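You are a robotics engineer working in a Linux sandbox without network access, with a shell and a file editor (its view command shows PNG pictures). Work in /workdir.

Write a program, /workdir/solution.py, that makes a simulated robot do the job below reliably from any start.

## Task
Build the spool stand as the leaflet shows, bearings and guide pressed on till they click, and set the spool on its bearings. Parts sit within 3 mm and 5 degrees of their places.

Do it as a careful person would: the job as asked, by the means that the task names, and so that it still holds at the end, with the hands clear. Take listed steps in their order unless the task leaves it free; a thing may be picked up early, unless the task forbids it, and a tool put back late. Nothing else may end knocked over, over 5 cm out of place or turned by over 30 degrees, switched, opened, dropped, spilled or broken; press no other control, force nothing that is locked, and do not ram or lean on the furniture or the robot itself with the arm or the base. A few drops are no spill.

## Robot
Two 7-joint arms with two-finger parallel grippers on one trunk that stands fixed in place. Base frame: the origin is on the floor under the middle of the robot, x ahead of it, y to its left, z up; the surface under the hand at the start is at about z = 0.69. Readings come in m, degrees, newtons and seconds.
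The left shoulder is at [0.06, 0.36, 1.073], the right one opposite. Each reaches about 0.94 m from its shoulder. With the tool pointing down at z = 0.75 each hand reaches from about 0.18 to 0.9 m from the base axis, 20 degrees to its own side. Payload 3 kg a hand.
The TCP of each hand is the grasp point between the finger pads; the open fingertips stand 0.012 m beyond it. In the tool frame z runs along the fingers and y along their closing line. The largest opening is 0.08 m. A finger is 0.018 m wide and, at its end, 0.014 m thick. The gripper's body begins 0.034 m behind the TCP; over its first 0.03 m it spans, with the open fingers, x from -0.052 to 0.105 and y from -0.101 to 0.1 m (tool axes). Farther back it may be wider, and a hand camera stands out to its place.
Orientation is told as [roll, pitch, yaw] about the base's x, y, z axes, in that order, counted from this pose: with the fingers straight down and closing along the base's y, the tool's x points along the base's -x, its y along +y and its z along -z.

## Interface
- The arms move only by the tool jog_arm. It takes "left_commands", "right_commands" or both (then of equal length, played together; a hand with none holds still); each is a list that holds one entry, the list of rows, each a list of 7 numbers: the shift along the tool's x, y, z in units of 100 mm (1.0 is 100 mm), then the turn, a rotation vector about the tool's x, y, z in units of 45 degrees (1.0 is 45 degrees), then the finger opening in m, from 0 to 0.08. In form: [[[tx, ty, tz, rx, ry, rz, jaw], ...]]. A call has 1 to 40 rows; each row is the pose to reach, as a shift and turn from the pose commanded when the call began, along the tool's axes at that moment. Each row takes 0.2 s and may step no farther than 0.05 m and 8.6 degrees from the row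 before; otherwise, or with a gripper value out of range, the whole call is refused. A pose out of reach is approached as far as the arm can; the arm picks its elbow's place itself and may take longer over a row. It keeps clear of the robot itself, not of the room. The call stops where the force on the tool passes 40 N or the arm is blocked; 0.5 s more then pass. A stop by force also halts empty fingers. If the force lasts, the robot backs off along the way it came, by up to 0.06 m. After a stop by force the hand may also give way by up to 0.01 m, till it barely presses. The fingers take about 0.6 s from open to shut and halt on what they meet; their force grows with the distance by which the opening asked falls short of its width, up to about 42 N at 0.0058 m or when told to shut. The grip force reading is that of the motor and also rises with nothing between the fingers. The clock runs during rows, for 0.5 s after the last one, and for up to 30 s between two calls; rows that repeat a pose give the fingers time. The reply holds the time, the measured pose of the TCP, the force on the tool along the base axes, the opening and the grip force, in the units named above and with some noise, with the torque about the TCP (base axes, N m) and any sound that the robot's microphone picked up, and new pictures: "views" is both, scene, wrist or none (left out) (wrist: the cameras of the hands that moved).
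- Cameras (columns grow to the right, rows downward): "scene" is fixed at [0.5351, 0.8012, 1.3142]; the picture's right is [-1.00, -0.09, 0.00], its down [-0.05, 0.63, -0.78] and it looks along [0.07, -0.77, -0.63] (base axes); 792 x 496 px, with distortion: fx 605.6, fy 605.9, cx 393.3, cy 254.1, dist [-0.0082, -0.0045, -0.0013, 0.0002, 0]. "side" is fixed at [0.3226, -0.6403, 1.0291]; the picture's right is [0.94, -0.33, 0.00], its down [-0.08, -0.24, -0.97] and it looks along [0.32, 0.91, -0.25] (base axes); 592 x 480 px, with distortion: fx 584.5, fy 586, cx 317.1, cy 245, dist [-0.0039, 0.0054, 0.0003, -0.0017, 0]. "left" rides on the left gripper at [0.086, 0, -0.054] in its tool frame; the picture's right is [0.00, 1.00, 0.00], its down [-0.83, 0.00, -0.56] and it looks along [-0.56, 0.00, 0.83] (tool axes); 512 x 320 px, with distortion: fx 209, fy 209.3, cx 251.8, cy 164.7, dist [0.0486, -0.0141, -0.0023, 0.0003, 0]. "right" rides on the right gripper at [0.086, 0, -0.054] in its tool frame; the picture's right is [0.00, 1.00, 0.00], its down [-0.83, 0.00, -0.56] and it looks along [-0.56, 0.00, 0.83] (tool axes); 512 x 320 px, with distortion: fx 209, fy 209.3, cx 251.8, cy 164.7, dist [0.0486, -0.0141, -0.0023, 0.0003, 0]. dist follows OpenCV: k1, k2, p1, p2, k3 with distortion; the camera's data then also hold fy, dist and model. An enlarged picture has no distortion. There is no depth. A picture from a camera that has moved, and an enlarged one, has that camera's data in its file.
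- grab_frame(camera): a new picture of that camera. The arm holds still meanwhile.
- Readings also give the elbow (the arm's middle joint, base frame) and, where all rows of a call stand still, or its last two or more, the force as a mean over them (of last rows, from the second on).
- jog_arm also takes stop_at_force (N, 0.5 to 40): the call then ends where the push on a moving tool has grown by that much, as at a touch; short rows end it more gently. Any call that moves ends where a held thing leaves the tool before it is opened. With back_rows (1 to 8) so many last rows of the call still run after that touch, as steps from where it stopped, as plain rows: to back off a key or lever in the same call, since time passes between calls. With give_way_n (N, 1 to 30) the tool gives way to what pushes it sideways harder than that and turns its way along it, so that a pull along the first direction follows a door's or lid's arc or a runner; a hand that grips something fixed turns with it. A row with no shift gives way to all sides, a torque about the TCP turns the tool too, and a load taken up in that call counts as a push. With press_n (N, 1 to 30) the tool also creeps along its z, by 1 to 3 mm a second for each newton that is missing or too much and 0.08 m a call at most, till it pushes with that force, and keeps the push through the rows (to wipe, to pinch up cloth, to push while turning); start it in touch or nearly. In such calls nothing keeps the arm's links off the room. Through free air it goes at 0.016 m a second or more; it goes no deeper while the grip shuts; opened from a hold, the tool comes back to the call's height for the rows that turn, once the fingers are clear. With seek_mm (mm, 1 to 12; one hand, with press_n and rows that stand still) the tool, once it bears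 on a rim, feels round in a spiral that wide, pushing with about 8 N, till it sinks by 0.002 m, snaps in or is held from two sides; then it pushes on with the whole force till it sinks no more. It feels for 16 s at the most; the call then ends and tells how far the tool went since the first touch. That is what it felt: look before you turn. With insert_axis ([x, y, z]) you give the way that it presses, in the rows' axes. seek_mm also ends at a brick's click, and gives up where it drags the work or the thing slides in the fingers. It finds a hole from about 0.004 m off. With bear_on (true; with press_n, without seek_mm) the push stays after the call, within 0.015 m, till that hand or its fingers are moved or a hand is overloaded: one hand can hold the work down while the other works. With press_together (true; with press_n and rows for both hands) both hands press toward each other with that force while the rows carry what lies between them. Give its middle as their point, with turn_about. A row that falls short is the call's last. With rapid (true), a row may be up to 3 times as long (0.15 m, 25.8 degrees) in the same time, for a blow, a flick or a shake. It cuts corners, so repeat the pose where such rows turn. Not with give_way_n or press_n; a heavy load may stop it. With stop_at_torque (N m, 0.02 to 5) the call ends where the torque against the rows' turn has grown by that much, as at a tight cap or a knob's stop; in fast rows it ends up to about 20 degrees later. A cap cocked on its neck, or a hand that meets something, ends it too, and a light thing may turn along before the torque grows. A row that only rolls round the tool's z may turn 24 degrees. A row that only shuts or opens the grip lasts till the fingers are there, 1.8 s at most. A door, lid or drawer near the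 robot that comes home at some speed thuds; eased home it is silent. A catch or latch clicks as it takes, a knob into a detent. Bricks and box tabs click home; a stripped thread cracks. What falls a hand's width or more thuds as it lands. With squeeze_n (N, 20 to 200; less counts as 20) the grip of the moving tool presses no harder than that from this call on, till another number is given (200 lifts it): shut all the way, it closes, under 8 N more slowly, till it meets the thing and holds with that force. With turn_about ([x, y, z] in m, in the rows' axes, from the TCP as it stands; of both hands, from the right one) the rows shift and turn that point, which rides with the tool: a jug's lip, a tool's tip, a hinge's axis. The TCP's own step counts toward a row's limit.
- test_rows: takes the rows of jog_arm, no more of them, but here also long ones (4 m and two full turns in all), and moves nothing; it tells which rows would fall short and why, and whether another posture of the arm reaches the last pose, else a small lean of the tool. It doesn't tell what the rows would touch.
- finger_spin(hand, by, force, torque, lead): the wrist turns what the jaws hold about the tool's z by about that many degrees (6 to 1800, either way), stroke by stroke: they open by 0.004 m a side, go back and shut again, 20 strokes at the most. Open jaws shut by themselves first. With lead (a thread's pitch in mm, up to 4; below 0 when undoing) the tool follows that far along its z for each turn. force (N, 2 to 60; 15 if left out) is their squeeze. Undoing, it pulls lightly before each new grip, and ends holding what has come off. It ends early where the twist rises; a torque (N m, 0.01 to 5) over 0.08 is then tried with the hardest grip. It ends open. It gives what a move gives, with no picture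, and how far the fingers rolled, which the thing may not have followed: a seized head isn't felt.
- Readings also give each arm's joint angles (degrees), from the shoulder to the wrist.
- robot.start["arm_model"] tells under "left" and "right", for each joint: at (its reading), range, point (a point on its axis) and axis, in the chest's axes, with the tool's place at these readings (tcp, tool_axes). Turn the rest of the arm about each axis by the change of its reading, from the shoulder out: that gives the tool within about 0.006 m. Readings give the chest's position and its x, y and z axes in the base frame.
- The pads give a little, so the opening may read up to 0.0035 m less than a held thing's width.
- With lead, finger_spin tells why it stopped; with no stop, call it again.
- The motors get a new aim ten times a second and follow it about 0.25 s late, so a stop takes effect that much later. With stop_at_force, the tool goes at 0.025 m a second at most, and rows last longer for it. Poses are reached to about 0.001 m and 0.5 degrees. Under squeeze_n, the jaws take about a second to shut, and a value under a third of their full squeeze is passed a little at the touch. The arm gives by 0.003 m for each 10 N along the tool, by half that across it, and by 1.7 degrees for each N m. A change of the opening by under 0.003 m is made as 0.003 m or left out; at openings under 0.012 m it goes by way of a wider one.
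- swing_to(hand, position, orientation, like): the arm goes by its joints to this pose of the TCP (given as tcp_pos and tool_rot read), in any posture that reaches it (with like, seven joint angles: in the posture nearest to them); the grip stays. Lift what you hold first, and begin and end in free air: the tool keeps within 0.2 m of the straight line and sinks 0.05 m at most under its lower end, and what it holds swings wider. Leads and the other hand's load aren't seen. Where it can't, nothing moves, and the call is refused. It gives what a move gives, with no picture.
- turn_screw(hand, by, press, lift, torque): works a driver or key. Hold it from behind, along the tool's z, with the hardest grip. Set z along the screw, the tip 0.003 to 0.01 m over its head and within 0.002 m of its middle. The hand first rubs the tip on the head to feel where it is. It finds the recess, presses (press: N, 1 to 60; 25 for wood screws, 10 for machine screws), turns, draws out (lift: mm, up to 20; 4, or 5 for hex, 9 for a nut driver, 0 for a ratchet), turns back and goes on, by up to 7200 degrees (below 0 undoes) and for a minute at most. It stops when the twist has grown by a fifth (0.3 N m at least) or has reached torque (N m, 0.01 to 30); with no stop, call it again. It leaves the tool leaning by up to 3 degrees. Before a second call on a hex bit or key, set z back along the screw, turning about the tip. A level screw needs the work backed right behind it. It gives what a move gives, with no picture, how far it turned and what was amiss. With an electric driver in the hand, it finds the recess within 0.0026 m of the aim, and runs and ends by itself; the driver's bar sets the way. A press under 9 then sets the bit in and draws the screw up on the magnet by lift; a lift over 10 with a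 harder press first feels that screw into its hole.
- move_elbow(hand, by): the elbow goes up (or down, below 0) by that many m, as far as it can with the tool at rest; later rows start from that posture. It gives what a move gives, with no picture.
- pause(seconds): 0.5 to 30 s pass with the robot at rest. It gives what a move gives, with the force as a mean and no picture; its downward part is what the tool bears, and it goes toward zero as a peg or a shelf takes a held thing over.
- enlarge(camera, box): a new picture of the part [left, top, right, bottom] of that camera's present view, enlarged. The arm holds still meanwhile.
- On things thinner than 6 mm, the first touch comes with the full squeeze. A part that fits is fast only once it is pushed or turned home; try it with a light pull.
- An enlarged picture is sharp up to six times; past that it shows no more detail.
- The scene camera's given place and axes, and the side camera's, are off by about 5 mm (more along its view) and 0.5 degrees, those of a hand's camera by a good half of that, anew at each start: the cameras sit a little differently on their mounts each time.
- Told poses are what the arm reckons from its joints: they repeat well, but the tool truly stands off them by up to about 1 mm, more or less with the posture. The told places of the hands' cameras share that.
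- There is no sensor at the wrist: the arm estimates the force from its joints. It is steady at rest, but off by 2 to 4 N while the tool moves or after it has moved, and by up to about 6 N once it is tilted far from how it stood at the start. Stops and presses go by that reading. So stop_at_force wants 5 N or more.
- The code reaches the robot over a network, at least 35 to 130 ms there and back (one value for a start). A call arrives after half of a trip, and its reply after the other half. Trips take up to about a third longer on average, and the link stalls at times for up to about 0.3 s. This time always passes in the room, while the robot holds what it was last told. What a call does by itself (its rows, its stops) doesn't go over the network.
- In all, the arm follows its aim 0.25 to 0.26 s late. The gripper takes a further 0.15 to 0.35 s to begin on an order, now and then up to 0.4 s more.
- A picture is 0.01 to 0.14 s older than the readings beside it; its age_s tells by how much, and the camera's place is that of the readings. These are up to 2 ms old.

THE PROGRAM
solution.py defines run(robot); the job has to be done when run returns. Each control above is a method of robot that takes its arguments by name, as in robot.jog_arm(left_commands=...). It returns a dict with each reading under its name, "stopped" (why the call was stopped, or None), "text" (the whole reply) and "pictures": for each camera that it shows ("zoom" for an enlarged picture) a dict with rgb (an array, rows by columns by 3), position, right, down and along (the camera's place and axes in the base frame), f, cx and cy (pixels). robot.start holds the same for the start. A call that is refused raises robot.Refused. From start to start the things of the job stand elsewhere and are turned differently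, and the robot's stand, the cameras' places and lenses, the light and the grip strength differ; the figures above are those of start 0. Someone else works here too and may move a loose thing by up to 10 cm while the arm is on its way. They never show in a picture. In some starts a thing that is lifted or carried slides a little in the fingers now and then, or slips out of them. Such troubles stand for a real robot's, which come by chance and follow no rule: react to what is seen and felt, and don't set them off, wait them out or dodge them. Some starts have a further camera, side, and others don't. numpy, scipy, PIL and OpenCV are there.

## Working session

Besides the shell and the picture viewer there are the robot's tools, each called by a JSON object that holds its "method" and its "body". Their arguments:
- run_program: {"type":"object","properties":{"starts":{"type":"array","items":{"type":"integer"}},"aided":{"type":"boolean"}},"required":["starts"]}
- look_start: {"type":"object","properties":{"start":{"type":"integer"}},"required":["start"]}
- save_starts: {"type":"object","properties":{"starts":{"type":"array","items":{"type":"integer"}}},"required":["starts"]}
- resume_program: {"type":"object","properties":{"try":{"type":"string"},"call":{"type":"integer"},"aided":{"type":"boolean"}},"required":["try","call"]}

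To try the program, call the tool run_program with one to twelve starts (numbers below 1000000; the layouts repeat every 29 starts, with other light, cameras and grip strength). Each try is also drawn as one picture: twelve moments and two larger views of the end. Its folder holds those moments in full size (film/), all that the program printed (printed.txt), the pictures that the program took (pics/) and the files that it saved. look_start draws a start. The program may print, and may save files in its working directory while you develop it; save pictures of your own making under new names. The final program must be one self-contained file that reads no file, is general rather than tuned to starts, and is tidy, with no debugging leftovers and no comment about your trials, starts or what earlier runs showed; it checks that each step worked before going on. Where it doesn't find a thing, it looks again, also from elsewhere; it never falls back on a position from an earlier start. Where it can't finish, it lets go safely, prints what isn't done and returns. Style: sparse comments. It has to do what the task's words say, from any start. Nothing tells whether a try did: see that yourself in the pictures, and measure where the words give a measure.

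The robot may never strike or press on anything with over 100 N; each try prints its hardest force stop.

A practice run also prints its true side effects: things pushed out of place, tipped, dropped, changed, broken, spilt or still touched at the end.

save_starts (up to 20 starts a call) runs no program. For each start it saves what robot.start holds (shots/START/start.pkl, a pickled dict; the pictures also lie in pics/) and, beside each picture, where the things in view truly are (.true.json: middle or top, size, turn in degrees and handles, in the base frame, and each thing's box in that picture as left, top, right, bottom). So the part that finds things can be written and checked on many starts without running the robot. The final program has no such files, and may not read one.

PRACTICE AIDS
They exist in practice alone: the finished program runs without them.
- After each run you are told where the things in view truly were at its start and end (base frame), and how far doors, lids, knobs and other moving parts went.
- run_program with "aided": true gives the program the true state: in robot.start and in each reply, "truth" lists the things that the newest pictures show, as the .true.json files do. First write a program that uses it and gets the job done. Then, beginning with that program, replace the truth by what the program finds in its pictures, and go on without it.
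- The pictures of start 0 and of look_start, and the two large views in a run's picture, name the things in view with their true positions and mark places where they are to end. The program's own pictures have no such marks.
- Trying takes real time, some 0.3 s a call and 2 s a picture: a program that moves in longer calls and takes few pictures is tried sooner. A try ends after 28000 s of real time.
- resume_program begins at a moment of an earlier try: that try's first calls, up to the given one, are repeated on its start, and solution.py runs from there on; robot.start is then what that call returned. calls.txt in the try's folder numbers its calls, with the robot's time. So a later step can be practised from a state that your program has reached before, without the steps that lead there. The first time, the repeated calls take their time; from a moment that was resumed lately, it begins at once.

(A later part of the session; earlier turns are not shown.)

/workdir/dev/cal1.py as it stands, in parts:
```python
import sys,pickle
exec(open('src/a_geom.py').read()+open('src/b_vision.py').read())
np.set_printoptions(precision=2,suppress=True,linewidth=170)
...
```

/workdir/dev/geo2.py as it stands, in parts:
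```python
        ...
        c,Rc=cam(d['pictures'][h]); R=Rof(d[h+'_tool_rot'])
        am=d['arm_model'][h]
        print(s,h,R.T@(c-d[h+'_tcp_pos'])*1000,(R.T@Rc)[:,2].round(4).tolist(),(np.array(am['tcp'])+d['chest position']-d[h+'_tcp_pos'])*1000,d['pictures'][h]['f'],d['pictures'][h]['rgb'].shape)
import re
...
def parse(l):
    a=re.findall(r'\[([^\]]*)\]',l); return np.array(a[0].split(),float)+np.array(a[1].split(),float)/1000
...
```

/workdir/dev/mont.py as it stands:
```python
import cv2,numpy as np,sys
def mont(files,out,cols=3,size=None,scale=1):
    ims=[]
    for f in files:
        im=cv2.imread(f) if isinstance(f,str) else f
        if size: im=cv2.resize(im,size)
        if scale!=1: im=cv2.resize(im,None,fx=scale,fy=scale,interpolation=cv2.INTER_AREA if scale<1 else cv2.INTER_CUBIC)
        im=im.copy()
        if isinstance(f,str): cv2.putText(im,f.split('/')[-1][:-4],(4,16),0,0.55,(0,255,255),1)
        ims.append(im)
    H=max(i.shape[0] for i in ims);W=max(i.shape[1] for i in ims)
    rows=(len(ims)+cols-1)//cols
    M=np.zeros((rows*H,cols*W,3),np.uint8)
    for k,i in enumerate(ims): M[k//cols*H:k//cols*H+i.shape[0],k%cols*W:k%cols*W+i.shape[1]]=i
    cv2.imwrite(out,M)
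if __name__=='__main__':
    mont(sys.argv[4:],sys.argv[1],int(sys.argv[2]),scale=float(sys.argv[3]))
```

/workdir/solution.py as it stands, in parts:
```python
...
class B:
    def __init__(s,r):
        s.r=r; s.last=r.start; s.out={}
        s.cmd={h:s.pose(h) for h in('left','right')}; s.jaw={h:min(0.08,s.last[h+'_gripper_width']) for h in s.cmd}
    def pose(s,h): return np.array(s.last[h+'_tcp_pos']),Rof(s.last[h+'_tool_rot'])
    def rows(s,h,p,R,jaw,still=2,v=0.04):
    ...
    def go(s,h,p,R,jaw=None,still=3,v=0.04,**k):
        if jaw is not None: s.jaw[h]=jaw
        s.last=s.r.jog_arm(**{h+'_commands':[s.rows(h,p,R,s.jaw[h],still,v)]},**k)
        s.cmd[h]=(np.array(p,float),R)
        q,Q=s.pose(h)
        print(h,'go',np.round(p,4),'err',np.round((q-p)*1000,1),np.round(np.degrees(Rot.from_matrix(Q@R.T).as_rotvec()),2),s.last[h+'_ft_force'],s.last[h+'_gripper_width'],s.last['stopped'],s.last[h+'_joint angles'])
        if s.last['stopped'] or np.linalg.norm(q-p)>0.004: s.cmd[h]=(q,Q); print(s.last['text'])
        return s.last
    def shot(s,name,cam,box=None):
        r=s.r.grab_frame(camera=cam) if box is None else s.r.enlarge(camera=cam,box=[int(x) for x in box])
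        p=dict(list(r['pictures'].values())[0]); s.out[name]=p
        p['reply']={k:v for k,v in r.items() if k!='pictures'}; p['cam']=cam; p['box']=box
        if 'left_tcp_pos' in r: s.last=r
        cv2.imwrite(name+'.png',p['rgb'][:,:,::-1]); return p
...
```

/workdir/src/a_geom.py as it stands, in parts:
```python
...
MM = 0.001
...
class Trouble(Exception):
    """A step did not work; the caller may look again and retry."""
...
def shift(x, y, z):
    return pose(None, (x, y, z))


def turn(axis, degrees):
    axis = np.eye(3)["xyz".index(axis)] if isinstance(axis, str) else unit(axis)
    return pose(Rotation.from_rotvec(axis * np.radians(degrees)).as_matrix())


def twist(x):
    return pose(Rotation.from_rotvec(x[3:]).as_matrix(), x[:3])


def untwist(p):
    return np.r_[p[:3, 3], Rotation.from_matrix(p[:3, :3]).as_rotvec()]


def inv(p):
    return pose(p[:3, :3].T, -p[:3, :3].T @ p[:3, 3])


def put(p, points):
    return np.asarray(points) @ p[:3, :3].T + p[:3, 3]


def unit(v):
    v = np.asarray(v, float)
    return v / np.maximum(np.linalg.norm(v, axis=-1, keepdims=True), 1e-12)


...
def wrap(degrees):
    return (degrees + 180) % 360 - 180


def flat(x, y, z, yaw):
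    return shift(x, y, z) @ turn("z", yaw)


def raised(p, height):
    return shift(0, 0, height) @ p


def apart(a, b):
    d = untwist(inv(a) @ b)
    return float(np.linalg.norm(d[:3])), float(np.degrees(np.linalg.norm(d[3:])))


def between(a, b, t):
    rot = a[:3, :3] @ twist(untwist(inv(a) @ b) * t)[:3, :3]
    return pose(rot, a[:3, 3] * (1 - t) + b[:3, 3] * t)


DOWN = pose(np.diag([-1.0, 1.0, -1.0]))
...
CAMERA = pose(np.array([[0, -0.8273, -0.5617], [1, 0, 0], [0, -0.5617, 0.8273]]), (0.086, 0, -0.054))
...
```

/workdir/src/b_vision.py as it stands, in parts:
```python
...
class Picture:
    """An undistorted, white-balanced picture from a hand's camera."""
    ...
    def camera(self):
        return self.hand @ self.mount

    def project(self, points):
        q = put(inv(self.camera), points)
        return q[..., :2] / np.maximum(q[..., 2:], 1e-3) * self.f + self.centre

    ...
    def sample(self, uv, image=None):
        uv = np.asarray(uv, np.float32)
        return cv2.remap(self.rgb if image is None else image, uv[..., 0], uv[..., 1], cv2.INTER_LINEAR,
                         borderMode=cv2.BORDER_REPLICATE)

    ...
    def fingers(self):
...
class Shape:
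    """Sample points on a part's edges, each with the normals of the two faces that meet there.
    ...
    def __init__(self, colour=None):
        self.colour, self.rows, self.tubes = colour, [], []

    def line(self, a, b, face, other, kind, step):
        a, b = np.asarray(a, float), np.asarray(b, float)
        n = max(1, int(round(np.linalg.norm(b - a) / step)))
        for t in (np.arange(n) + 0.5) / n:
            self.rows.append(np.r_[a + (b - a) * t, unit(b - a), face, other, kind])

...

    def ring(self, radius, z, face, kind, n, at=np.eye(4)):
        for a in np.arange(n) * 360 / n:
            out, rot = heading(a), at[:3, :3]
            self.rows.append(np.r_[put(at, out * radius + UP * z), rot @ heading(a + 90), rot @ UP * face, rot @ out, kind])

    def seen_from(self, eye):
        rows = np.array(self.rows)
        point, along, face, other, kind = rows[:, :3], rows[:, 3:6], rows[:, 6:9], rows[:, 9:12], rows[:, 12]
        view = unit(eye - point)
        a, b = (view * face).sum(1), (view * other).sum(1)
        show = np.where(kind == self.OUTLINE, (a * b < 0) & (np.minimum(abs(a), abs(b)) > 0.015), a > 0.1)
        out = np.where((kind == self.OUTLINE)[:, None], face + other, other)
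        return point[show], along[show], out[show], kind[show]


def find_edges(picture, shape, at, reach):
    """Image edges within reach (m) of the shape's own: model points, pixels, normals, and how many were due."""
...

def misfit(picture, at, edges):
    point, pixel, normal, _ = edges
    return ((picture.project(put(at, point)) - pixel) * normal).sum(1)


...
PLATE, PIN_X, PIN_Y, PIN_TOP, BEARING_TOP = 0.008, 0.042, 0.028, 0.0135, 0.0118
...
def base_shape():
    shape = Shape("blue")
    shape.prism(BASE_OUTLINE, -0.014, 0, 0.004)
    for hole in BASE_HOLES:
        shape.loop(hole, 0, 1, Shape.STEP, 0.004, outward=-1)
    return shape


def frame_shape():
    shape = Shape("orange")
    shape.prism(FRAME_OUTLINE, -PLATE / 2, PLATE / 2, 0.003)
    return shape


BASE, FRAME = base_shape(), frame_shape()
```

View /workdir/pics/a.png

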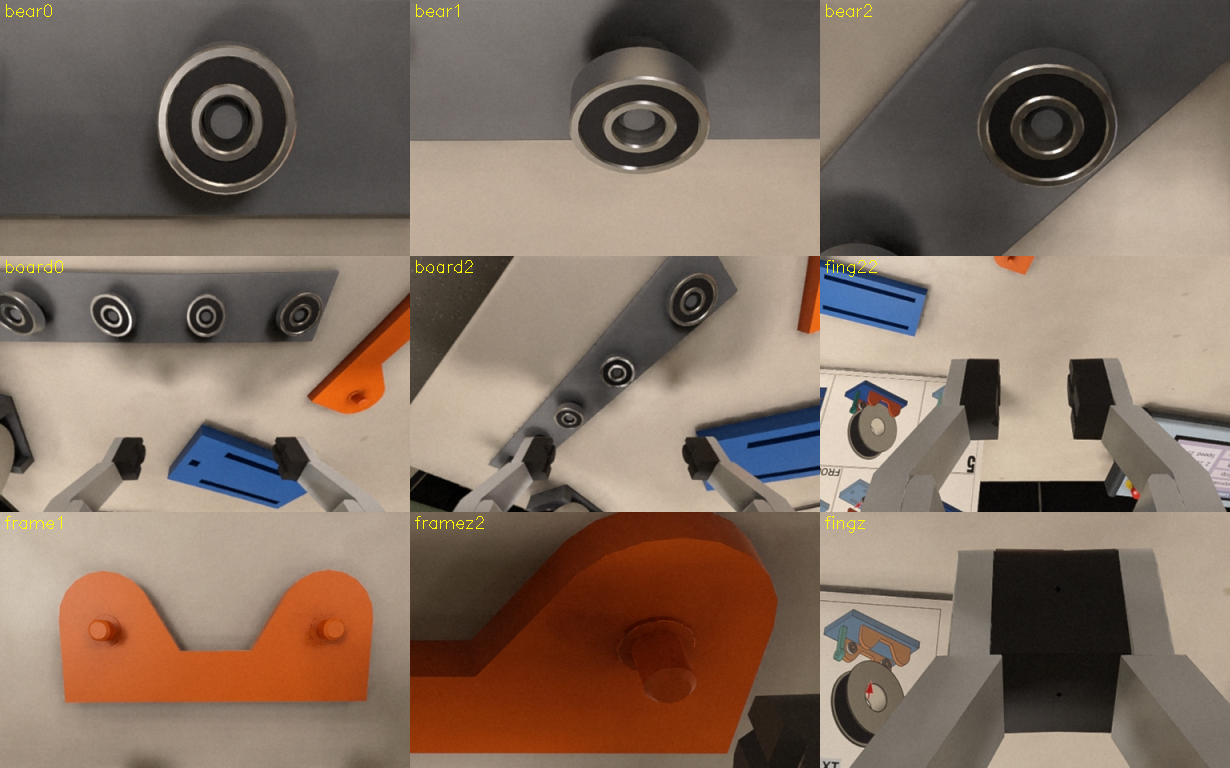

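```bash
cd /workdir; cat > src/c_arm.py <<'EOF'


# ---------------------------------------------------------------- one arm

def finger_shape(jaw):
    shape, face = Shape("fingers"), (1, 0, -1)
    for side in (-1, 1):
        def y(beyond):
            return side * (jaw / 2 + beyond)
        shape.line((0.00918, y(0.0035), 0.00938), (0.00918, y(0.0085), 0.00938), face, (0, 0, -1), Shape.STEP, MM)
        shape.line((0.00918, y(0.00934), 0.008), (0.00918, y(0.00934), -0.005), face, (0, -side, 0), Shape.STEP, 1.3 * MM)
        shape.line((-0.00918, y(0.0035), -0.00533), (-0.00918, y(0.0075), -0.00533), face, (1, 0, 0), Shape.STEP, MM)
    return shape


class Arm:
    def __init__(self, robot, name, readings):
        self.robot, self.name, self.readings = robot, name, readings
        model = robot.start["arm_model"][name]
        self.zero, self.range = np.array(model["at"]), np.array(model["range"])
        self.axes, self.points = unit(model["axis"]), np.array(model["point"])
        self.home = pose(Rotation.from_matrix(np.transpose(model["tool_axes"])).as_matrix(), model["tcp"])
        self.chest = pose(np.transpose(robot.start["chest axes"]), robot.start["chest position"])
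        self.shoulder = put(self.chest, self.points[0])
        self.aim, self.jaw = self.pose, min(self.width, OPEN)
        self.mount, self.white = CAMERA, np.ones(3)

    def read(self, key):
        return np.array(self.readings[f"{self.name}_{key}"], float)

    @property
    def pose(self):
        rot = Rotation.from_euler("xyz", self.read("tool_rot"), degrees=True).as_matrix()
        return pose(rot, self.read("tcp_pos")) @ DOWN

    @property
    def width(self):
        return float(self.read("gripper_width"))

    def forward(self, q):
        """Tool poses, joint axes and joint points for rows of joint angles."""
        chain, axes, points = np.tile(self.chest, (len(q), 1, 1)), [], []
        for angle, axis, point in zip(np.radians(q - self.zero).T, self.axes, self.points):
            axes.append(chain[:, :3, :3] @ axis)
            points.append(chain[:, :3, :3] @ point + chain[:, :3, 3])
            step = np.tile(np.eye(4), (len(q), 1, 1))
            step[:, :3, :3] = Rotation.from_rotvec(np.outer(angle, axis)).as_matrix()
            step[:, :3, 3] = point - step[:, :3, :3] @ point
            chain = chain @ step
        return chain @ self.home, np.stack(axes, 1), np.stack(points, 1)

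    def solve(self, poses):
        """Elbow-up joint angles for tool poses, their joint points, and the room left to any limit (degrees)."""
        poses = np.array(poses).reshape(-1, 4, 4)
        q, used = np.tile([0.0, 20, 0, 100, 0, 60, 0], (len(poses), 1)), [0, 1, 3, 4, 5]
        way = poses[:, :3, 3] - 0.2 * poses[:, :3, 2] - self.shoulder
        q[:, 0] = np.degrees(np.arctan2(way[:, 1], way[:, 0])) * np.sign(self.axes[0, 2])
        for _ in range(22):
            tool, axes, points = self.forward(q)
            tip, z = tool[:, None, :3, 3], tool[:, None, :3, 2]
            error = np.concatenate([poses[:, :3, 3] - tip[:, 0], 0.3 * (poses[:, :3, 2] - z[:, 0])], 1)
            jac = np.concatenate([np.cross(axes, tip - points), 0.3 * np.cross(axes, z)], 2)[:, used]
            step = np.degrees(np.linalg.solve(jac @ jac.transpose(0, 2, 1) + 4e-4 * np.eye(5), jac @ error[..., None])[..., 0])
            q[:, used] += step / np.maximum(abs(step).max(1, keepdims=True) / 20, 1)
            q[:, 3] = q[:, 3].clip(STRETCHED - 8, None)
        x, wanted, middle = tool[:, :3, 0], poses[:, :3, 0], self.range[6].mean()
        roll = np.degrees(np.arctan2((np.cross(x, wanted) * axes[:, 6]).sum(1), (x * wanted).sum(1)))
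        q[:, 6] = middle + wrap(roll - middle)
        room = np.minimum(np.minimum(q - self.range[:, 0], self.range[:, 1] - q).min(1), q[:, 3] - STRETCHED)
        return q, points, np.where(np.linalg.norm(error, axis=1) < 0.002, room, -90)

    def call(self, tool, **arguments):
        reply = getattr(self.robot, tool)(**arguments)
        self.readings.update(reply)
        return reply

    def follow(self, path, **options):
        """Plays poses as rows. Returns the last reply; after a stop, the aim is where the hand stands."""
        while path:
            back = inv(self.aim)
            steps = [untwist(back @ p) for p in path[:40]]
            steps = list(itertools.takewhile(lambda s: np.linalg.norm(s[3:]) < 2.8, steps))
            rows = [[*map(float, s[:3] * 10), *map(float, np.degrees(s[3:]) / 45), float(self.jaw)] for s in steps]
            reply = self.call("jog_arm", **{self.name + "_commands": [rows]}, **options)
            self.aim, path = path[len(rows) - 1], path[len(rows):]
            far, turned = apart(self.aim, self.pose)
            if reply["stopped"] or "press_n" in options or (not path and (far > 0.015 or turned > 5)):
                self.aim = self.pose
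                break
        return reply

    def move(self, *targets, step=0.035, rest=1, **options):
        path = [self.aim]
        for target in targets:
            far, turned = apart(path[-1], target)
            count = int(max(far / step, turned / 7)) + 1
            path += [between(path[-1], target, (k + 1) / count) for k in range(count)]
        return self.follow(path[1:] + path[-1:] * rest, **options)

    def grip(self, jaw, **options):
        self.jaw = jaw
        self.follow([self.aim] * 3, **options)
        return self.width

    def photo(self, points=None, margin=0.008):
        """An enlarged picture that shows these points, or the whole view."""
        view = Picture(self.robot.start["pictures"][self.name], self.pose, self.mount)
        low, high = np.zeros(2), view.size
        if points is not None:
            points = np.reshape(points, (-1, 3))
            uv = view.project(points)
            pad = margin * view.f / np.linalg.norm(points - view.camera[:3, 3], axis=1).min()
            low, high = (uv.min(0) - pad).clip(0, view.size), (uv.max(0) + pad).clip(0, view.size)
            half = view.size * np.clip(((high - low) / view.size).max(), 1 / 6, 1) / 2
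            middle = ((low + high) / 2).clip(half, view.size - half)
            low, high = middle - half, middle + half
        reply = self.robot.enlarge(camera=self.name, box=[int(round(v)) for v in (*low, *high)])
        raw = reply["pictures"]["zoom"]
        rot = Rotation.from_matrix(np.stack([raw["right"], raw["down"], raw["along"]], 1)).as_matrix()
        hand = pose(rot @ CAMERA[:3, :3].T, self.pose[:3, 3])
        return Picture(raw, hand, self.mount, self.white, self.width)

    def calibrate(self):
        """Finds how the camera sits on the hand from pictures of the fingers."""
        shots = []
        for jaw in (0.03, OPEN):
            shape = finger_shape(self.grip(jaw))
            shots.append((self.photo(put(self.pose, np.array(shape.rows)[:, :3]), 0.010), shape))

        def residuals(x):
            for picture, _ in shots:
                picture.mount = shift(*x[:3] * 3 * MM) @ CAMERA @ twist(np.r_[0, 0, 0, np.radians(x[3:] * 0.3)])
            return np.concatenate([misfit(p, p.hand, e) for (p, _), e in zip(shots, found)] + [x * 0.7])

        x = np.zeros(6)
        for reach in (0.007, 0.005, 0.003, 0.002, 0.001, 0.0005):
            found = [find_edges(p, shape, p.hand, reach) for p, shape in shots]
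            x = least_squares(residuals, x, loss="soft_l1", f_scale=0.5, max_nfev=20).x
            left = residuals(x)
        if (abs(left) < 1).sum() < 0.6 * sum(e[3] for e in found):
            raise Trouble(f"the {self.name} camera does not show the fingers clearly")
        self.mount = shots[0][0].mount
EOF
cat >> src/a_geom.py <<'EOF'
OPEN, STRETCHED = 0.08, 40
EOF
cat > dev/mk.sh <<'EOF'
#!/bin/bash
# usage: dev/mk.sh [extra file]  -> solution.py
cd /workdir; cat src/[a-y]_*.py $1 > solution.py; python3 -m pyflakes solution.py 2>/dev/null; python3 -c "import ast;ast.parse(open('/workdir/solution.py').read())"
EOF
chmod +x dev/mk.sh
cat > dev/x_survey.py <<'EOF'

import pickle
def run(robot):
    readings=dict(robot.start); out={'start':{k:v for k,v in robot.start.items() if k!='pictures'},'pics':[], 'truth':list(robot.start['truth'])}
    enlarge=robot.enlarge
    class R:
        start=robot.start
        def __getattr__(s,k): return getattr(robot,k)
        def enlarge(s,**k):
            r=enlarge(**k); out['truth']+=r['truth']; out['pics'].append((k,r['pictures']['zoom'],{a:b for a,b in readings.items() if a not in('pictures','arm_model')})); return r
    L,Rt=Arm(R(),'left',readings),Arm(R(),'right',readings)
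    for a,y in((L,0.22),(Rt,-0.14)):
        a.move(flat(0.52,y,1.06,0)@DOWN,rest=2)
        print(a.name,a.read('joint angles'),a.solve(a.aim)[0].round(1),a.solve(a.aim)[2])
    for a in(L,Rt):
        try: a.calibrate()
        except Trouble as e: print(e)
        d=a.mount; print((d[:3,3]-CAMERA[:3,3])*1000,np.degrees(untwist(inv(CAMERA)@d)[3:]))
        a.photo()
    pickle.dump(out,open('out.pkl','wb'))
EOF
dev/mk.sh dev/x_survey.py
```

```text
(no output)
```

{"method": "run_program", "body": {"starts": [0], "aided": true}}

```text
start 0: the program ran to its end; ended at 12 s after 12 calls; force stops 0; side effects: none; picture: runs/008_start0/film.png
truly, at the start (base frame, m): stand base middle [0.706, 0.13, 0.698], turned -111.0 degrees; side frame middle [0.541, 0.195, 0.699], turned -16.0 degrees; side frame middle [0.603, 0.361, 0.699], turned 157.0 degrees; sample spool middle [0.668, -0.139, 0.766], turned -11.0 degrees; ball bearing middle [0.527, 0.108, 0.705], turned -82.0 degrees; ball bearing middle [0.534, 0.056, 0.705], turned -82.0 degrees; ball bearing middle [0.541, 0.003, 0.705], turned -82.0 degrees; ball bearing middle [0.548, -0.049, 0.705], turned -82.0 degrees; filament guide middle [0.555, -0.102, 0.733], turned -82.0 degrees; spool cradle middle [0.668, -0.139, 0.698], turned -11.0 degrees; peg board middle [0.541, 0.003, 0.699], turned -82.0 degrees
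truly, at the end (base frame, m): stand base middle [0.706, 0.13, 0.698], turned -111.0 degrees; side frame middle [0.541, 0.195, 0.699], turned -16.0 degrees; side frame middle [0.603, 0.361, 0.699], turned 157.0 degrees; sample spool middle [0.668, -0.139, 0.766], turned -11.0 degrees; ball bearing middle [0.527, 0.108, 0.705], turned -82.0 degrees; ball bearing middle [0.534, 0.056, 0.705], turned -82.0 degrees; ball bearing middle [0.541, 0.003, 0.705], turned -82.0 degrees; ball bearing middle [0.548, -0.049, 0.705], turned -82.0 degrees; filament guide middle [0.555, -0.102, 0.733], turned -82.0 degrees; peg board middle [0.541, 0.003, 0.699], turned -82.0 degrees; spool cradle middle [0.668, -0.139, 0.698], turned -11.0 degrees
left [  5.2 -10.8  11.3 132.3   2.5  58.4  14.9] [[ 16.9 -10.6   0.  132.3  -0.   58.3  16.9]] [41.67751065]
right [ 18.9  -5.7   6.5 126.8   0.8  58.8  25. ] [[ 25.5  -5.7   0.  126.9   0.   58.8  25.6]] [47.10138029]
the left camera does not show the fingers clearly
[0. 0. 0.] [0. 0. 0.]
[3.64418165 0.22861516 2.22019435] [-0.01823716  0.12804271  0.09178119]
```

```bash
cd /workdir; ls runs/008_start0/pics; python3 dev/mont.py pics/a.png 3 0.9 runs/008_start0/pics/*zoom.png
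```

```text
000_left.json
000_left.png
000_right.json
000_right.png
000_scene.json
000_scene.png
000_side.json
000_side.png
005_zoom.json
005_zoom.png
007_zoom.json
007_zoom.png
008_zoom.json
008_zoom.png
010_zoom.json
010_zoom.png
013_zoom.json
013_zoom.png
014_zoom.json
014_zoom.png
```

View /workdir/pics/a.png

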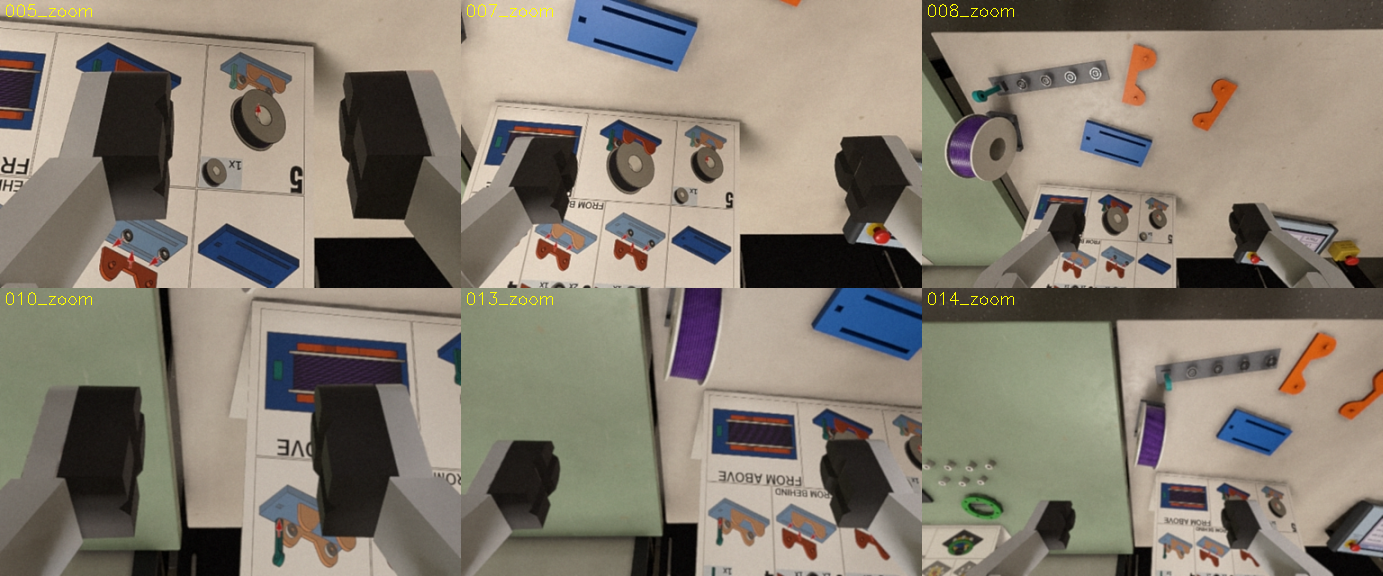

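```bash
cd /workdir; python3 - <<'EOF'
import re
s=open('src/b_vision.py').read()
s=s.replace('''def misfit(''','''def contrast(picture, shape, at, offsets, gap=0.7 * MM):
    """For each offset of the shape (in its own axes): how well its bright-to-dark steps meet the picture's."""
    rows = np.array(shape.rows)
    rows = rows[rows[:, 12] == Shape.STEP]
    light = np.log(picture.rgb.mean(-1) + 6)
    inner, outer = (picture.sample(picture.project(put(at, offsets[:, None] + rows[:, :3] + way * rows[:, 9:12])), light)
                    for way in (-gap, gap))
    return (inner - outer).clip(-0.7, 0.7).mean(1) / 0.7


def grid(*spans, step):
    return np.array(list(itertools.product(*(np.arange(-round(s / step), round(s / step) + 1) * step for s in spans))))


def misfit(''')
open('src/b_vision.py','w').write(s)
s=open('src/c_arm.py').read()
a=s.index('        def residuals(x):')
s=s[:a]+'''        def residuals(x):
            for picture, _ in shots:
                picture.mount = shift(*x[:3] * 3 * MM) @ CAMERA @ twist(np.r_[0, 0, 0, np.radians(x[3:] * 0.3)])
            return np.concatenate([misfit(p, p.hand, e) for (p, _), e in zip(shots, found)] + [x * 0.7])

        offsets = grid(0.012, 0.012, 0.012, step=MM)
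        score = sum(contrast(p, shape, p.hand, offsets, MM) for p, shape in shots)
        x = np.r_[-offsets[score.argmax()] / (3 * MM), 0, 0, 0]
        found = []
        for reach in (0.002, 0.0015, 0.001, 0.0005):
            residuals(x)
            found = [find_edges(p, shape, p.hand, reach) for p, shape in shots]
            x = least_squares(residuals, x, loss="soft_l1", f_scale=0.5, max_nfev=20).x
        if (abs(residuals(x)[:-6]) < 1).sum() < 0.5 * sum(e[3] for e in found):
            raise Trouble(f"the {self.name} camera does not show the fingers clearly")
        self.mount = shots[0][0].mount
'''
s=s.replace("0.010), shape))","0.012), shape))")
open('src/c_arm.py','w').write(s)
s=open('dev/x_survey.py').read()
s=s.replace("flat(0.52,y,1.06,0)@DOWN","flat(0.56,y,1.04,0)@turn('y',15)@DOWN").replace("(Rt,-0.14)","(Rt,-0.10)")
open('dev/x_survey.py','w').write(s)
EOF
dev/mk.sh dev/x_survey.py
```

```text
(no output)
```

{"method": "run_program", "body": {"starts": [0,1], "aided": true}}

```text
start 0: the program ran to its end; ended at 13 s after 12 calls; force stops 0; side effects: none; picture: runs/009_start0/film.png
truly, at the start (base frame, m): stand base middle [0.706, 0.13, 0.698], turned -111.0 degrees; side frame middle [0.541, 0.195, 0.699], turned -16.0 degrees; side frame middle [0.603, 0.361, 0.699], turned 157.0 degrees; sample spool middle [0.668, -0.139, 0.766], turned -11.0 degrees; ball bearing middle [0.527, 0.108, 0.705], turned -82.0 degrees; ball bearing middle [0.534, 0.056, 0.705], turned -82.0 degrees; ball bearing middle [0.541, 0.003, 0.705], turned -82.0 degrees; ball bearing middle [0.548, -0.049, 0.705], turned -82.0 degrees; filament guide middle [0.555, -0.102, 0.733], turned -82.0 degrees; spool cradle middle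 [0.668, -0.139, 0.698], turned -11.0 degrees; peg board middle [0.541, 0.003, 0.699], turned -82.0 degrees
truly, at the end (base frame, m): stand base middle [0.706, 0.13, 0.698], turned -111.0 degrees; side frame middle [0.541, 0.195, 0.699], turned -16.0 degrees; side frame middle [0.603, 0.361, 0.699], turned 157.0 degrees; sample spool middle [0.668, -0.139, 0.766], turned -11.0 degrees; ball bearing middle [0.527, 0.108, 0.705], turned -82.0 degrees; ball bearing middle [0.534, 0.056, 0.705], turned -82.0 degrees; ball bearing middle [0.541, 0.003, 0.705], turned -82.0 degrees; ball bearing middle [0.548, -0.049, 0.705], turned -82.0 degrees; filament guide middle [0.555, -0.102, 0.733], turned -82.0 degrees; peg board middle [0.541, 0.003, 0.699], turned -82.0 degrees; spool cradle middle [0.668, -0.139, 0.698], turned -11.0 degrees
left [  5.1   5.2   9.5 114.6   3.   74.7  13.5] [[ 14.3   5.3   0.  114.3   3.8  75.   12.9]] [59.71095944]
right [ 18.8  12.2   7.1 105.4   5.1  76.   24.1] [[ 25.4  12.2   0.  105.2   6.6  76.3  23.1]] [65.20950189]
[ 0.95430011 -4.28574202 -0.77053932] [-0.10581791 -0.00961826  0.19211036]
[3.16128999 0.50173864 1.36341101] [0.49610456 0.01058151 0.17725497]

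start 1: the program ran to its end; ended at 12 s after 12 calls; force stops 0; side effects: none; picture: runs/009_start1/film.png
truly, at the start (base frame, m): stand base middle [0.752, 0.034, 0.698], turned 53.0 degrees; side frame middle [0.581, 0.32, 0.699], turned 69.0 degrees; side frame middle [0.739, 0.278, 0.699], turned 94.0 degrees; sample spool middle [0.763, -0.164, 0.766], turned -19.0 degrees; ball bearing middle [0.555, 0.164, 0.705], turned -86.0 degrees; ball bearing middle [0.558, 0.111, 0.705], turned -86.0 degrees; ball bearing middle [0.561, 0.058, 0.705], turned -86.0 degrees; ball bearing middle [0.565, 0.005, 0.705], turned -86.0 degrees; filament guide middle [0.568, -0.048, 0.733], turned -86.0 degrees; spool cradle middle [0.763, -0.164, 0.698], turned -19.0 degrees; peg board middle [0.561, 0.058, 0.699], turned -86.0 degrees
truly, at the end (base frame, m): stand base middle [0.752, 0.034, 0.698], turned 53.0 degrees; side frame middle [0.581, 0.32, 0.699], turned 69.0 degrees; side frame middle [0.739, 0.278, 0.699], turned 94.0 degrees; sample spool middle [0.763, -0.164, 0.766], turned -19.0 degrees; ball bearing middle [0.555, 0.164, 0.705], turned -86.0 degrees; ball bearing middle [0.558, 0.111, 0.705], turned -86.0 degrees; ball bearing middle [0.561, 0.058, 0.705], turned -86.0 degrees; ball bearing middle [0.565, 0.005, 0.705], turned -86.0 degrees; filament guide middle [0.568, -0.048, 0.733], turned -86.0 degrees; peg board middle [0.561, 0.058, 0.699], turned -86.0 degrees; spool cradle middle [0.763, -0.164, 0.698], turned -19.0 degrees
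left [  4.9   5.3   9.6 114.4   3.3  75.   13.4] [[ 14.3   5.3   0.  114.3   3.8  75.   12.9]] [59.66000124]
right [ 18.2  12.2   7.6 105.3   5.1  76.2  24.2] [[ 25.4  12.2   0.  105.2   6.6  76.3  23.1]] [65.22735858]
[-3.26676847  1.741818    1.53539134] [-0.56704294  0.10176944 -0.00621267]
[-0.14864483 -2.39740371  2.87606577] [ 0.06236304  0.00242073 -0.1373103 ]
```

```bash
cd /workdir; python3 - <<'EOF'
s=open('src/b_vision.py').read()
s=s.replace('''BASE, FRAME = base_shape(), frame_shape()''','''def bearing_shape():
    shape = Shape()
    shape.ring(0.0057, 0, 1, Shape.STEP, 24)
    shape.ring(0.0096, 0, 1, Shape.STEP, 36, outward=-1)
    return shape


BASE, FRAME, BEARING = base_shape(), frame_shape(), bearing_shape()''')
s=s.replace('''def ring(self, radius, z, face, kind, n, at=np.eye(4)):''','''def ring(self, radius, z, face, kind, n, at=np.eye(4), outward=1):''')
s=s.replace('''rot @ UP * face, rot @ out, kind])''','''rot @ UP * face,
                                   rot @ out * outward, kind])''')
s=s.replace('''    def seen_from(self, eye):''','''    def points(self, at):
        return put(at, np.array(self.rows)[:, :3])

    def seen_from(self, eye):''')
s=s.replace("self.colour, self.rows, self.tubes = colour, [], []","self.colour, self.rows = colour, []")
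open('src/b_vision.py','w').write(s)
s=open('src/c_arm.py').read()
s=s.replace("put(self.pose, np.array(shape.rows)[:, :3])","shape.points(self.pose)")
open('src/c_arm.py','w').write(s)
EOF
cat > dev/hooks.py <<'EOF'


# ---- development hooks
import pickle, time as _time
np.set_printoptions(precision=2, suppress=True, linewidth=200)
_log = open('log.txt', 'w'); _n = [0]; _calls=[0]
def log(*a):
    print(f'[{_calls[0]}]', *a, file=_log); _log.flush()
def P(p):
    return f'{np.round(p[:3,3]*1000,2)} rpy{np.round(Rotation.from_matrix(p[:3,:3]).as_euler("xyz",degrees=True),2)}'
_fit = fit
def fit(pictures, shape, guess, slack, reach, *a, **k):
    at, share = _fit(pictures, shape, guess, slack, reach, *a, **k)
    _n[0] += 1
    for j, p in enumerate(pictures):
        im = p.rgb[:, :, ::-1].clip(0, 255).astype(np.uint8).copy()
        pt = shape.seen_from(put(inv(at), p.camera[:3, 3]))[0]
        for u in p.project(put(at, pt)):
            if abs(u).max() < 5000: cv2.circle(im, tuple(np.round(u).astype(int)), 1, (0, 255, 0), -1)
        cv2.putText(im, f'{share:.2f}', (440, 15), 0, 0.5, (0, 255, 255))
        cv2.imwrite(f'fit{_n[0]:03d}_{j}.jpg', im)
    d = untwist(inv(guess) @ at)
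    log(f'fit{_n[0]}', shape.colour, f'share {share:.2f}', P(at), 'moved', d[:3] * 1000, np.degrees(d[3:]))
    pickle.dump(([dict(vars(p), rgb=p.rgb.clip(0,255).astype(np.uint8)) for p in pictures], guess, slack, reach, at), open(f'fit{_n[0]:03d}.pkl', 'wb'))
    return at, share
class Spy:
    def __init__(s, robot): s.robot, s.start, s.Refused = robot, robot.start, robot.Refused; s.truth = list(robot.start.get('truth', []))
    def __getattr__(s, name):
        def call(**k):
            r = getattr(s.robot, name)(**k); _calls[0] += 1
            if r.get('truth'): s.truth = r['truth']
            if name not in ('enlarge', 'grab_frame', 'test_rows'):
                h = k.get('hand') or ('left' if 'left_commands' in k else 'right')
                extra = [l for l in r['text'].split('\n') if not l.startswith(('time', 'left_', 'right_', 'chest'))]
                log('   ', name[:3], h[0], f"t={r['time']}", np.array(r[h + '_tcp_pos']) * 1000, r[h + '_tool_rot'], 'F', r[h + '_ft_force'], 'w', r[h + '_gripper_width'],
                    {a: b for a, b in k.items() if 'commands' not in a} or '', ' | '.join(extra)[:400])
            return r
        return call
def truth(robot, name):
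    return [t for t in robot.start['truth'] if name in t['name']]
def tframe(t):
    return flat(*t['centre'][:2], 0.694, t['yaw']) @ shift(0, -0.025, 0)
def tool(point, yaw, lean=0):
    return flat(*point, yaw) @ turn('y', lean) @ DOWN
def snap(arm, name, points=None, margin=0.01):
    p = arm.photo(points, margin); cv2.imwrite(name + '.png', p.rgb[:, :, ::-1].clip(0, 255).astype(np.uint8)); return p
def settle(arm, target, tol=0.15 * MM):
    for _ in range(5):
        e = target[:3, 3] - arm.pose[:3, 3]
        if np.linalg.norm(e) < tol: break
        arm.move(shift(*e) @ arm.aim)
EOF
cat > dev/x_bear.py <<'EOF'

def run(robot):
    robot=Spy(robot); readings=dict(robot.start)
    L,R=Arm(robot,'left',readings),Arm(robot,'right',readings)
    R.move(flat(0.45,-0.42,1.0,-20)@DOWN)
    L.move(flat(0.56,0.25,0.95,0)@turn('y',15)@DOWN); L.calibrate(); log(P(L.mount))
    F=tframe(truth(robot,'frame')[0]); bs=truth(robot,'bearing')
    for k,side in enumerate((1,-1)):
        b=bs[k]; B=flat(*b['centre'][:2],0.709,0)
        L.jaw=0.045
        g=tool(B[:3,3]+UP*0.006,90)
        L.move(raised(g,0.1),raised(g,0.02),rest=2)
        p=L.photo(BEARING.points(B),0.012)
        off=grid(0.008,0.008,0,step=0.7*MM); sc=contrast(p,BEARING,B,off); log('contrast',sc.max(),off[sc.argmax()]*1000)
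        B,s=fit([p],BEARING,B@shift(*off[sc.argmax()]),(0.002,0.002,0.002,0,0,0),0.0015)
        g=tool(B[:3,3]+UP*0.006,90)
        L.move(g); L.grip(0.0)
        L.move(raised(L.aim,0.05),step=0.01)
        pin=put(F,(side*PIN_X,PIN_Y,PIN_TOP))
        t=tool(pin+UP*0.013,90)
        L.move(raised(t,0.05),raised(t,0.008),rest=2)
        H=inv(g)@B
        p=L.photo(BEARING.points(L.pose@H),0.012)
        Bh,s=fit([p],BEARING,p.hand@H,(0.002,0.002,0.002,3,3,0),0.002); H=inv(p.hand)@Bh; log('in hand',P(H))
        p=L.photo(FRAME.points(F))
        F,s=fit([p],FRAME,F,(0.003,0.003,0.002,0.5,0.5,2),0.004)
        pin=put(F,(side*PIN_X,PIN_Y,PIN_TOP))
        t=shift(*(pin+UP*0.007-Bh[:3,3]))@p.hand; log('target',P(t))
        L.move(raised(t,0.002)); settle(L,raised(t,0.002)); snap(L,f'a{k}',pin,0.03)
        L.move(raised(L.aim,-0.012),stop_at_force=12); snap(L,f'b{k}',pin,0.03)
        L.follow([L.aim]*10,press_n=30); snap(L,f'c{k}',pin,0.03)
        L.grip(0.04); L.move(raised(L.aim,0.02))
        Bp=F@shift(side*PIN_X,PIN_Y,BEARING_TOP)
        p=L.photo(FRAME.points(F)); F,s=fit([p],FRAME,F,(0.003,0.003,0.002,0.5,0.5,2),0.004)
        p=L.photo(BEARING.points(Bp),0.012); Bp,s=fit([p],BEARING,Bp,(0.002,0.002,0.003,0,0,0),0.003); log('on frame',P(inv(F)@Bp))
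        L.move(raised(L.aim,0.08))
EOF
cat > dev/mk.sh <<'EOF'
#!/bin/bash
# usage: dev/mk.sh [extra files]  -> solution.py
cd /workdir; cat src/[a-y]_*.py "$@" > solution.py; python3 -c "import ast;ast.parse(open('/workdir/solution.py').read())"
EOF
dev/mk.sh dev/hooks.py dev/x_bear.py
```

```text
(no output)
```

{"method": "run_program", "body": {"starts": [0], "aided": true}}

```text
start 0: the program ran to its end; ended at 61 s after 54 calls; force stops 1, the hardest at 40 N; side effects: none; picture: runs/010_start0/film.png
truly, at the start (base frame, m): stand base middle [0.706, 0.13, 0.698], turned -111.0 degrees; side frame middle [0.541, 0.195, 0.699], turned -16.0 degrees; side frame middle [0.603, 0.361, 0.699], turned 157.0 degrees; sample spool middle [0.668, -0.139, 0.766], turned -11.0 degrees; ball bearing middle [0.527, 0.108, 0.705], turned -82.0 degrees; ball bearing middle [0.534, 0.056, 0.705], turned -82.0 degrees; ball bearing middle [0.541, 0.003, 0.705], turned -82.0 degrees; ball bearing middle [0.548, -0.049, 0.705], turned -82.0 degrees; filament guide middle [0.555, -0.102, 0.733], turned -82.0 degrees; spool cradle middle [0.668, -0.139, 0.698], turned -11.0 degrees; peg board middle [0.541, 0.003, 0.699], turned -82.0 degrees
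truly, at the end (base frame, m): stand base middle [0.706, 0.13, 0.698], turned -111.0 degrees; side frame middle [0.544, 0.195, 0.699], turned -16.0 degrees; side frame middle [0.603, 0.361, 0.699], turned 157.0 degrees; sample spool middle [0.668, -0.139, 0.766], turned -11.0 degrees; ball bearing middle [0.586, 0.183, 0.708], turned -71.0 degrees; ball bearing middle [0.504, 0.205, 0.708], turned -72.0 degrees; ball bearing middle [0.538, 0.003, 0.705], turned -84.0 degrees; ball bearing middle [0.544, -0.05, 0.705], turned -84.0 degrees; filament guide middle [0.551, -0.103, 0.733], turned -83.0 degrees; peg board middle [0.538, 0.003, 0.699], turned -83.0 degrees; spool cradle middle [0.668, -0.139, 0.698], turned -11.0 degrees; roller middle [0.765, -0.539, 0.749], turned -90.0 degrees; roller middle [0.771, -0.591, 0.749], turned -90.0 degrees
```

```bash
cd /workdir; d=$(ls -d runs/* | tail -1); cat $d/log.txt | cut -c1-330; python3 dev/mont.py pics/a.png 4 0.7 $d/fit00[1-5]_0.jpg $d/[abc]0.png
```

```text
[1]     jog r t=2.6 [ 449.3 -419.9  999.6] [0.2, 0.1, -20.0] F [0.7, 0.1, 0.1] w 0.08  right joints allow a turn about the tool's z of: [110.0, -260.0]
[2]     jog l t=4.2 [559.6 250.  949.7] [-0.1, 14.8, 0.2] F [1.3, -0.8, -0.1] w 0.08  left joints allow a turn about the tool's z of: [220.0, -110.0]
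[3]     jog l t=6.0 [559.5 250.2 949.7] [-0.1, 14.8, 0.2] F [1.1, -0.7, -0.3] w 0.0299  left joints allow a turn about the tool's z of: [220.0, -110.0]
[5]     jog l t=8.1 [559.5 250.2 949.7] [-0.1, 14.8, 0.2] F [1.2, -0.7, -0.3] w 0.0795  left joints allow a turn about the tool's z of: [220.0, -110.0]
[6] [ 87.04  -4.21 -54.67] rpy[-34.36   0.05  90.18]
[7]     jog l t=12.8 [526.7 107.8 735. ] [0.0, 0.1, 90.2] F [0.0, -1.6, 0.0] w 0.0444  left joints allow a turn about the tool's z of: [360.0, -40.0]
[8] contrast 1.0 [-0.7 -0.7  0. ]
[8] fit1 None share 0.38 [526.32 105.02 710.61] rpy[0. 0. 0.] moved [ 0.02 -2.28  1.61] [0. 0. 0.]
[9]     jog l t=13.9 [526.3 105.  716.5] [0.0, 0.0, 90.2] F [-0.3, -0.3, 0.8] w 0.0444  left joints allow a turn about the tool's z of: [360.0, -40.0]
[10]     jog l t=15.7 [526.  104.9 716.6] [0.0, 0.1, 90.2] F [-0.3, -0.5, 0.6] w 0.0209  left joints allow a turn about the tool's z of: [360.0, -40.0]
[11]     jog l t=17.7 [526.1 105.1 766.9] [0.0, 0.1, 90.2] F [-0.8, -1.0, 1.0] w 0.0209  left joints allow a turn about the tool's z of: [360.0, -40.0]
[12]     jog l t=19.8 [582.2 186.3 728.4] [0.0, 0.1, 90.2] F [-0.1, -0.1, 0.2] w 0.0209  left joints allow a turn about the tool's z of: [360.0, -50.0]
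[13] fit2 None share 0.52 [581.93 192.65 718.29] rpy[6.86 3.64 0.38] moved [-0.24  6.36 -4.1 ] [ 6.87  3.63 -0.  ]
[13] in hand [-6.36  0.24 10.1 ] rpy[-173.12   -3.62  -90.22]
[14] fit3 orange share 0.78 [532.32 170.71 693.56] rpy[  0.51  -0.23 -16.25] moved [-1.65 -0.74 -0.44] [ 0.51 -0.24 -0.25]
[14] target [580.65 179.38 724.59] rpy[179.97  -0.02 -89.84]
[15]     jog l t=21.1 [580.1 179.9 726.2] [0.0, 0.1, 90.2] F [0.3, 0.1, 1.1] w 0.0209  left joints allow a turn about the tool's z of: [360.0, -50.0]
[16]     jog l t=22.1 [581.3 178.9 727.1] [0.0, 0.1, 90.2] F [-1.6, 0.6, 0.2] w 0.0209  left joints allow a turn about the tool's z of: [360.0, -50.0]
[17]     jog l t=23.1 [581.3 179.9 726.1] [0.0, 0.1, 90.2] F [-0.4, 0.0, 0.0] w 0.0209  left joints allow a turn about the tool's z of: [360.0, -50.0]
[18]     jog l t=24.1 [580.  178.7 727.4] [0.0, 0.1, 90.2] F [-0.3, -0.5, 0.0] w 0.0209  left joints allow a turn about the tool's z of: [360.0, -50.0]
[19]     jog l t=25.1 [580.1 179.7 726.1] [0.0, 0.1, 90.2] F [-0.1, 1.5, 1.3] w 0.0209  left joints allow a turn about the tool's z of: [360.0, -50.0]
[20]     jog l t=26.1 [581.1 179.  727.3] [0.0, 0.1, 90.2] F [-0.5, 0.6, 0.1] w 0.0209  left joints allow a turn about the tool's z of: [360.0, -50.0]
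[22]     jog l t=27.5 [581.9 178.6 721. ] [0.0, 0.1, 90.2] F [-0.7, -0.3, 0.0] w 0.0206 {'stop_at_force': 12} left joints allow a turn about the tool's z of: [360.0, -50.0] | stopped in row 2 (left hand): the force on the tool changed by as much as was asked; the commanded pose now lies on the row's line, as far along as the too
[24]     jog l t=30.1 [584.1 177.2 710.2] [0.0, 0.2, 90.1] F [-6.4, -1.0, 31.3] w 0.0209 {'press_n': 30} left joints allow a turn about the tool's z of: [360.0, -50.0]
[26]     jog l t=32.4 [584.8 177.6 709.9] [0.1, 0.1, 90.2] F [-1.3, 1.1, 0.1] w 0.04  left joints allow a turn about the tool's z of: [360.0, -50.0]
[27]     jog l t=33.4 [582.6 178.7 716.2] [-0.1, 0.2, 90.1] F [-0.1, -0.1, 0.0] w 0.04  left joints allow a turn about the tool's z of: [360.0, -50.0]
[28] fit4 orange share 0.77 [536.88 170.04 693.87] rpy[  0.21   0.29 -15.5 ] moved [4.57 0.63 0.28] [-0.29  0.53  0.76]
[29] fit5 None share 0.18 [579.42 179.91 708.66] rpy[  0.51  -0.23 -16.25] moved [ 0.71 -5.86  2.92] [0. 0. 0.]
[29] on frame [38.28 20.93 14.91] rpy[ 0.3  -0.53 -0.76]
[30]     jog l t=35.1 [581.6 178.7 795.9] [-0.1, 0.2, 90.1] F [0.4, -0.5, -0.8] w 0.04  left joints allow a turn about the tool's z of: [360.0, -50.0]
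[31]     jog l t=37.5 [531.5  57.5 720.7] [-0.1, 0.1, 90.1] F [0.6, -0.8, 1.1] w 0.0449  left joints allow a turn about the tool's z of: [360.0, -30.0]
[32] contrast 0.8849606 [-1.4 -1.4  0. ]
[32] fit6 None share 0.53 [532.82  57.27 706.73] rpy[0. 0. 0.] moved [ 0.22  2.67 -2.27] [0. 0. 0.]
[33]     jog l t=38.7 [531.1  58.4 705.8] [-0.1, 0.2, 90.2] F [-1.0, 0.6, 3.1] w 0.0447  left joints allow a turn about the tool's z of: [360.0, -40.0] | stops so far: 1, the hardest at 40 N | stopped in row 2 (left hand): the force on the tool passed its limit at 40 N (the readings are from after the stop); the commanded pose i
[34]     jog l t=40.8 [531.3  58.7 706. ] [-0.1, 0.2, 90.2] F [-1.5, 0.2, 4.2] w 0.0209  left joints allow a turn about the tool's z of: [360.0, -40.0] | stops so far: 1, the hardest at 40 N
[35]     jog l t=42.6 [530.9  58.5 755.1] [-0.2, 0.1, 90.2] F [-0.2, 0.7, 0.2] w 0.0209  left joints allow a turn about the tool's z of: [360.0, -30.0] | stops so far: 1, the hardest at 40 N
[36]     jog l t=45.0 [503.8 208.5 728.5] [0.1, 0.0, 90.2] F [-0.2, 0.4, 0.8] w 0.0209  left joints allow a turn about the tool's z of: [360.0, -60.0] | stops so far: 1, the hardest at 40 N
[37] fit7 None share 0.21 [504.28 208.23 722.69] rpy[-18.8    8.3   -1.16] moved [ 0.49 -0.28  0.19] [-18.78   8.32   0.  ]
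[37] in hand [ 0.28 -0.49  5.81] rpy[161.09  -8.18 -88.64]
[38] fit8 orange share 0.83 [536.82 170.48 693.6 ] rpy[  0.15   0.2  -15.57] moved [-0.17  0.41 -0.27] [-0.07 -0.09 -0.07]
[38] target [503.43 208.95 720.12] rpy[179.88   0.11 -89.82]
[39]     jog l t=46.3 [503.6 209.3 722.2] [0.1, -0.1, 90.2] F [-0.9, -1.6, 0.1] w 0.0209  left joints allow a turn about the tool's z of: [360.0, -60.0] | stops so far: 1, the hardest at 40 N
[40]     jog l t=47.3 [503.6 209.2 722.2] [0.1, -0.1, 90.2] F [-0.8, -1.4, 0.1] w 0.0209  left joints allow a turn about the tool's z of: [360.0, -60.0] | stops so far: 1, the hardest at 40 N
[41]     jog l t=48.2 [503.6 208.4 722.4] [0.1, -0.1, 90.2] F [-0.2, -1.1, -0.1] w 0.0209  left joints allow a turn about the tool's z of: [360.0, -60.0] | stops so far: 1, the hardest at 40 N
[42]     jog l t=49.2 [502.3 209.1 721.1] [0.1, -0.1, 90.2] F [0.8, 0.1, 0.2] w 0.0209  left joints allow a turn about the tool's z of: [360.0, -60.0] | stops so far: 1, the hardest at 40 N
[43]     jog l t=50.2 [504.3 208.6 722.6] [0.1, -0.1, 90.2] F [0.4, 0.1, -1.1] w 0.0209  left joints allow a turn about the tool's z of: [360.0, -60.0] | stops so far: 1, the hardest at 40 N
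[44]     jog l t=51.2 [502.9 209.7 721.6] [0.1, -0.1, 90.2] F [-0.3, 0.6, 0.2] w 0.0209  left joints allow a turn about the tool's z of: [360.0, -60.0] | stops so far: 1, the hardest at 40 N
[46]     jog l t=52.7 [503.  209.1 711.5] [0.1, -0.1, 90.2] F [-0.7, -0.3, 0.8] w 0.0209 {'stop_at_force': 12} left joints allow a turn about the tool's z of: [360.0, -60.0] | stops so far: 1, the hardest at 40 N | stopped in row 2 (left hand): the force on the tool changed by as much as was asked; the commanded pose now lies on
[48]     jog l t=55.3 [503.7 208.4 709.8] [0.0, 0.1, 90.2] F [-7.1, 1.3, 29.2] w 0.0209 {'press_n': 30} left joints allow a turn about the tool's z of: [360.0, -60.0] | stops so far: 1, the hardest at 40 N
[50]     jog l t=57.8 [503.7 208.4 709.9] [0.1, 0.0, 90.2] F [0.1, -0.1, 0.5] w 0.04  left joints allow a turn about the tool's z of: [360.0, -60.0] | stops so far: 1, the hardest at 40 N
[51]     jog l t=58.8 [503.1 209.5 718.3] [0.1, 0.0, 90.2] F [-0.9, -0.8, -0.7] w 0.04  left joints allow a turn about the tool's z of: [360.0, -60.0] | stops so far: 1, the hardest at 40 N
[52] fit9 orange share 0.79 [537.53 169.98 693.41] rpy[  0.21   0.2  -15.57] moved [ 0.81 -0.29 -0.18] [ 0.06 -0.   -0.01]
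[53] fit10 None share 0.22 [502.84 208.08 707.28] rpy[  0.15   0.2  -15.57] moved [-0.87 -0.86  1.66] [0. 0. 0.]
[53] on frame [-43.69  27.44  13.62] rpy[-0.06  0.    0.01]
[54]     jog l t=60.6 [502.6 209.1 798.6] [0.1, -0.1, 90.2] F [-0.2, -0.4, -1.1] w 0.04  left joints allow a turn about the tool's z of: [360.0, -50.0] | stops so far: 1, the hardest at 40 N
```

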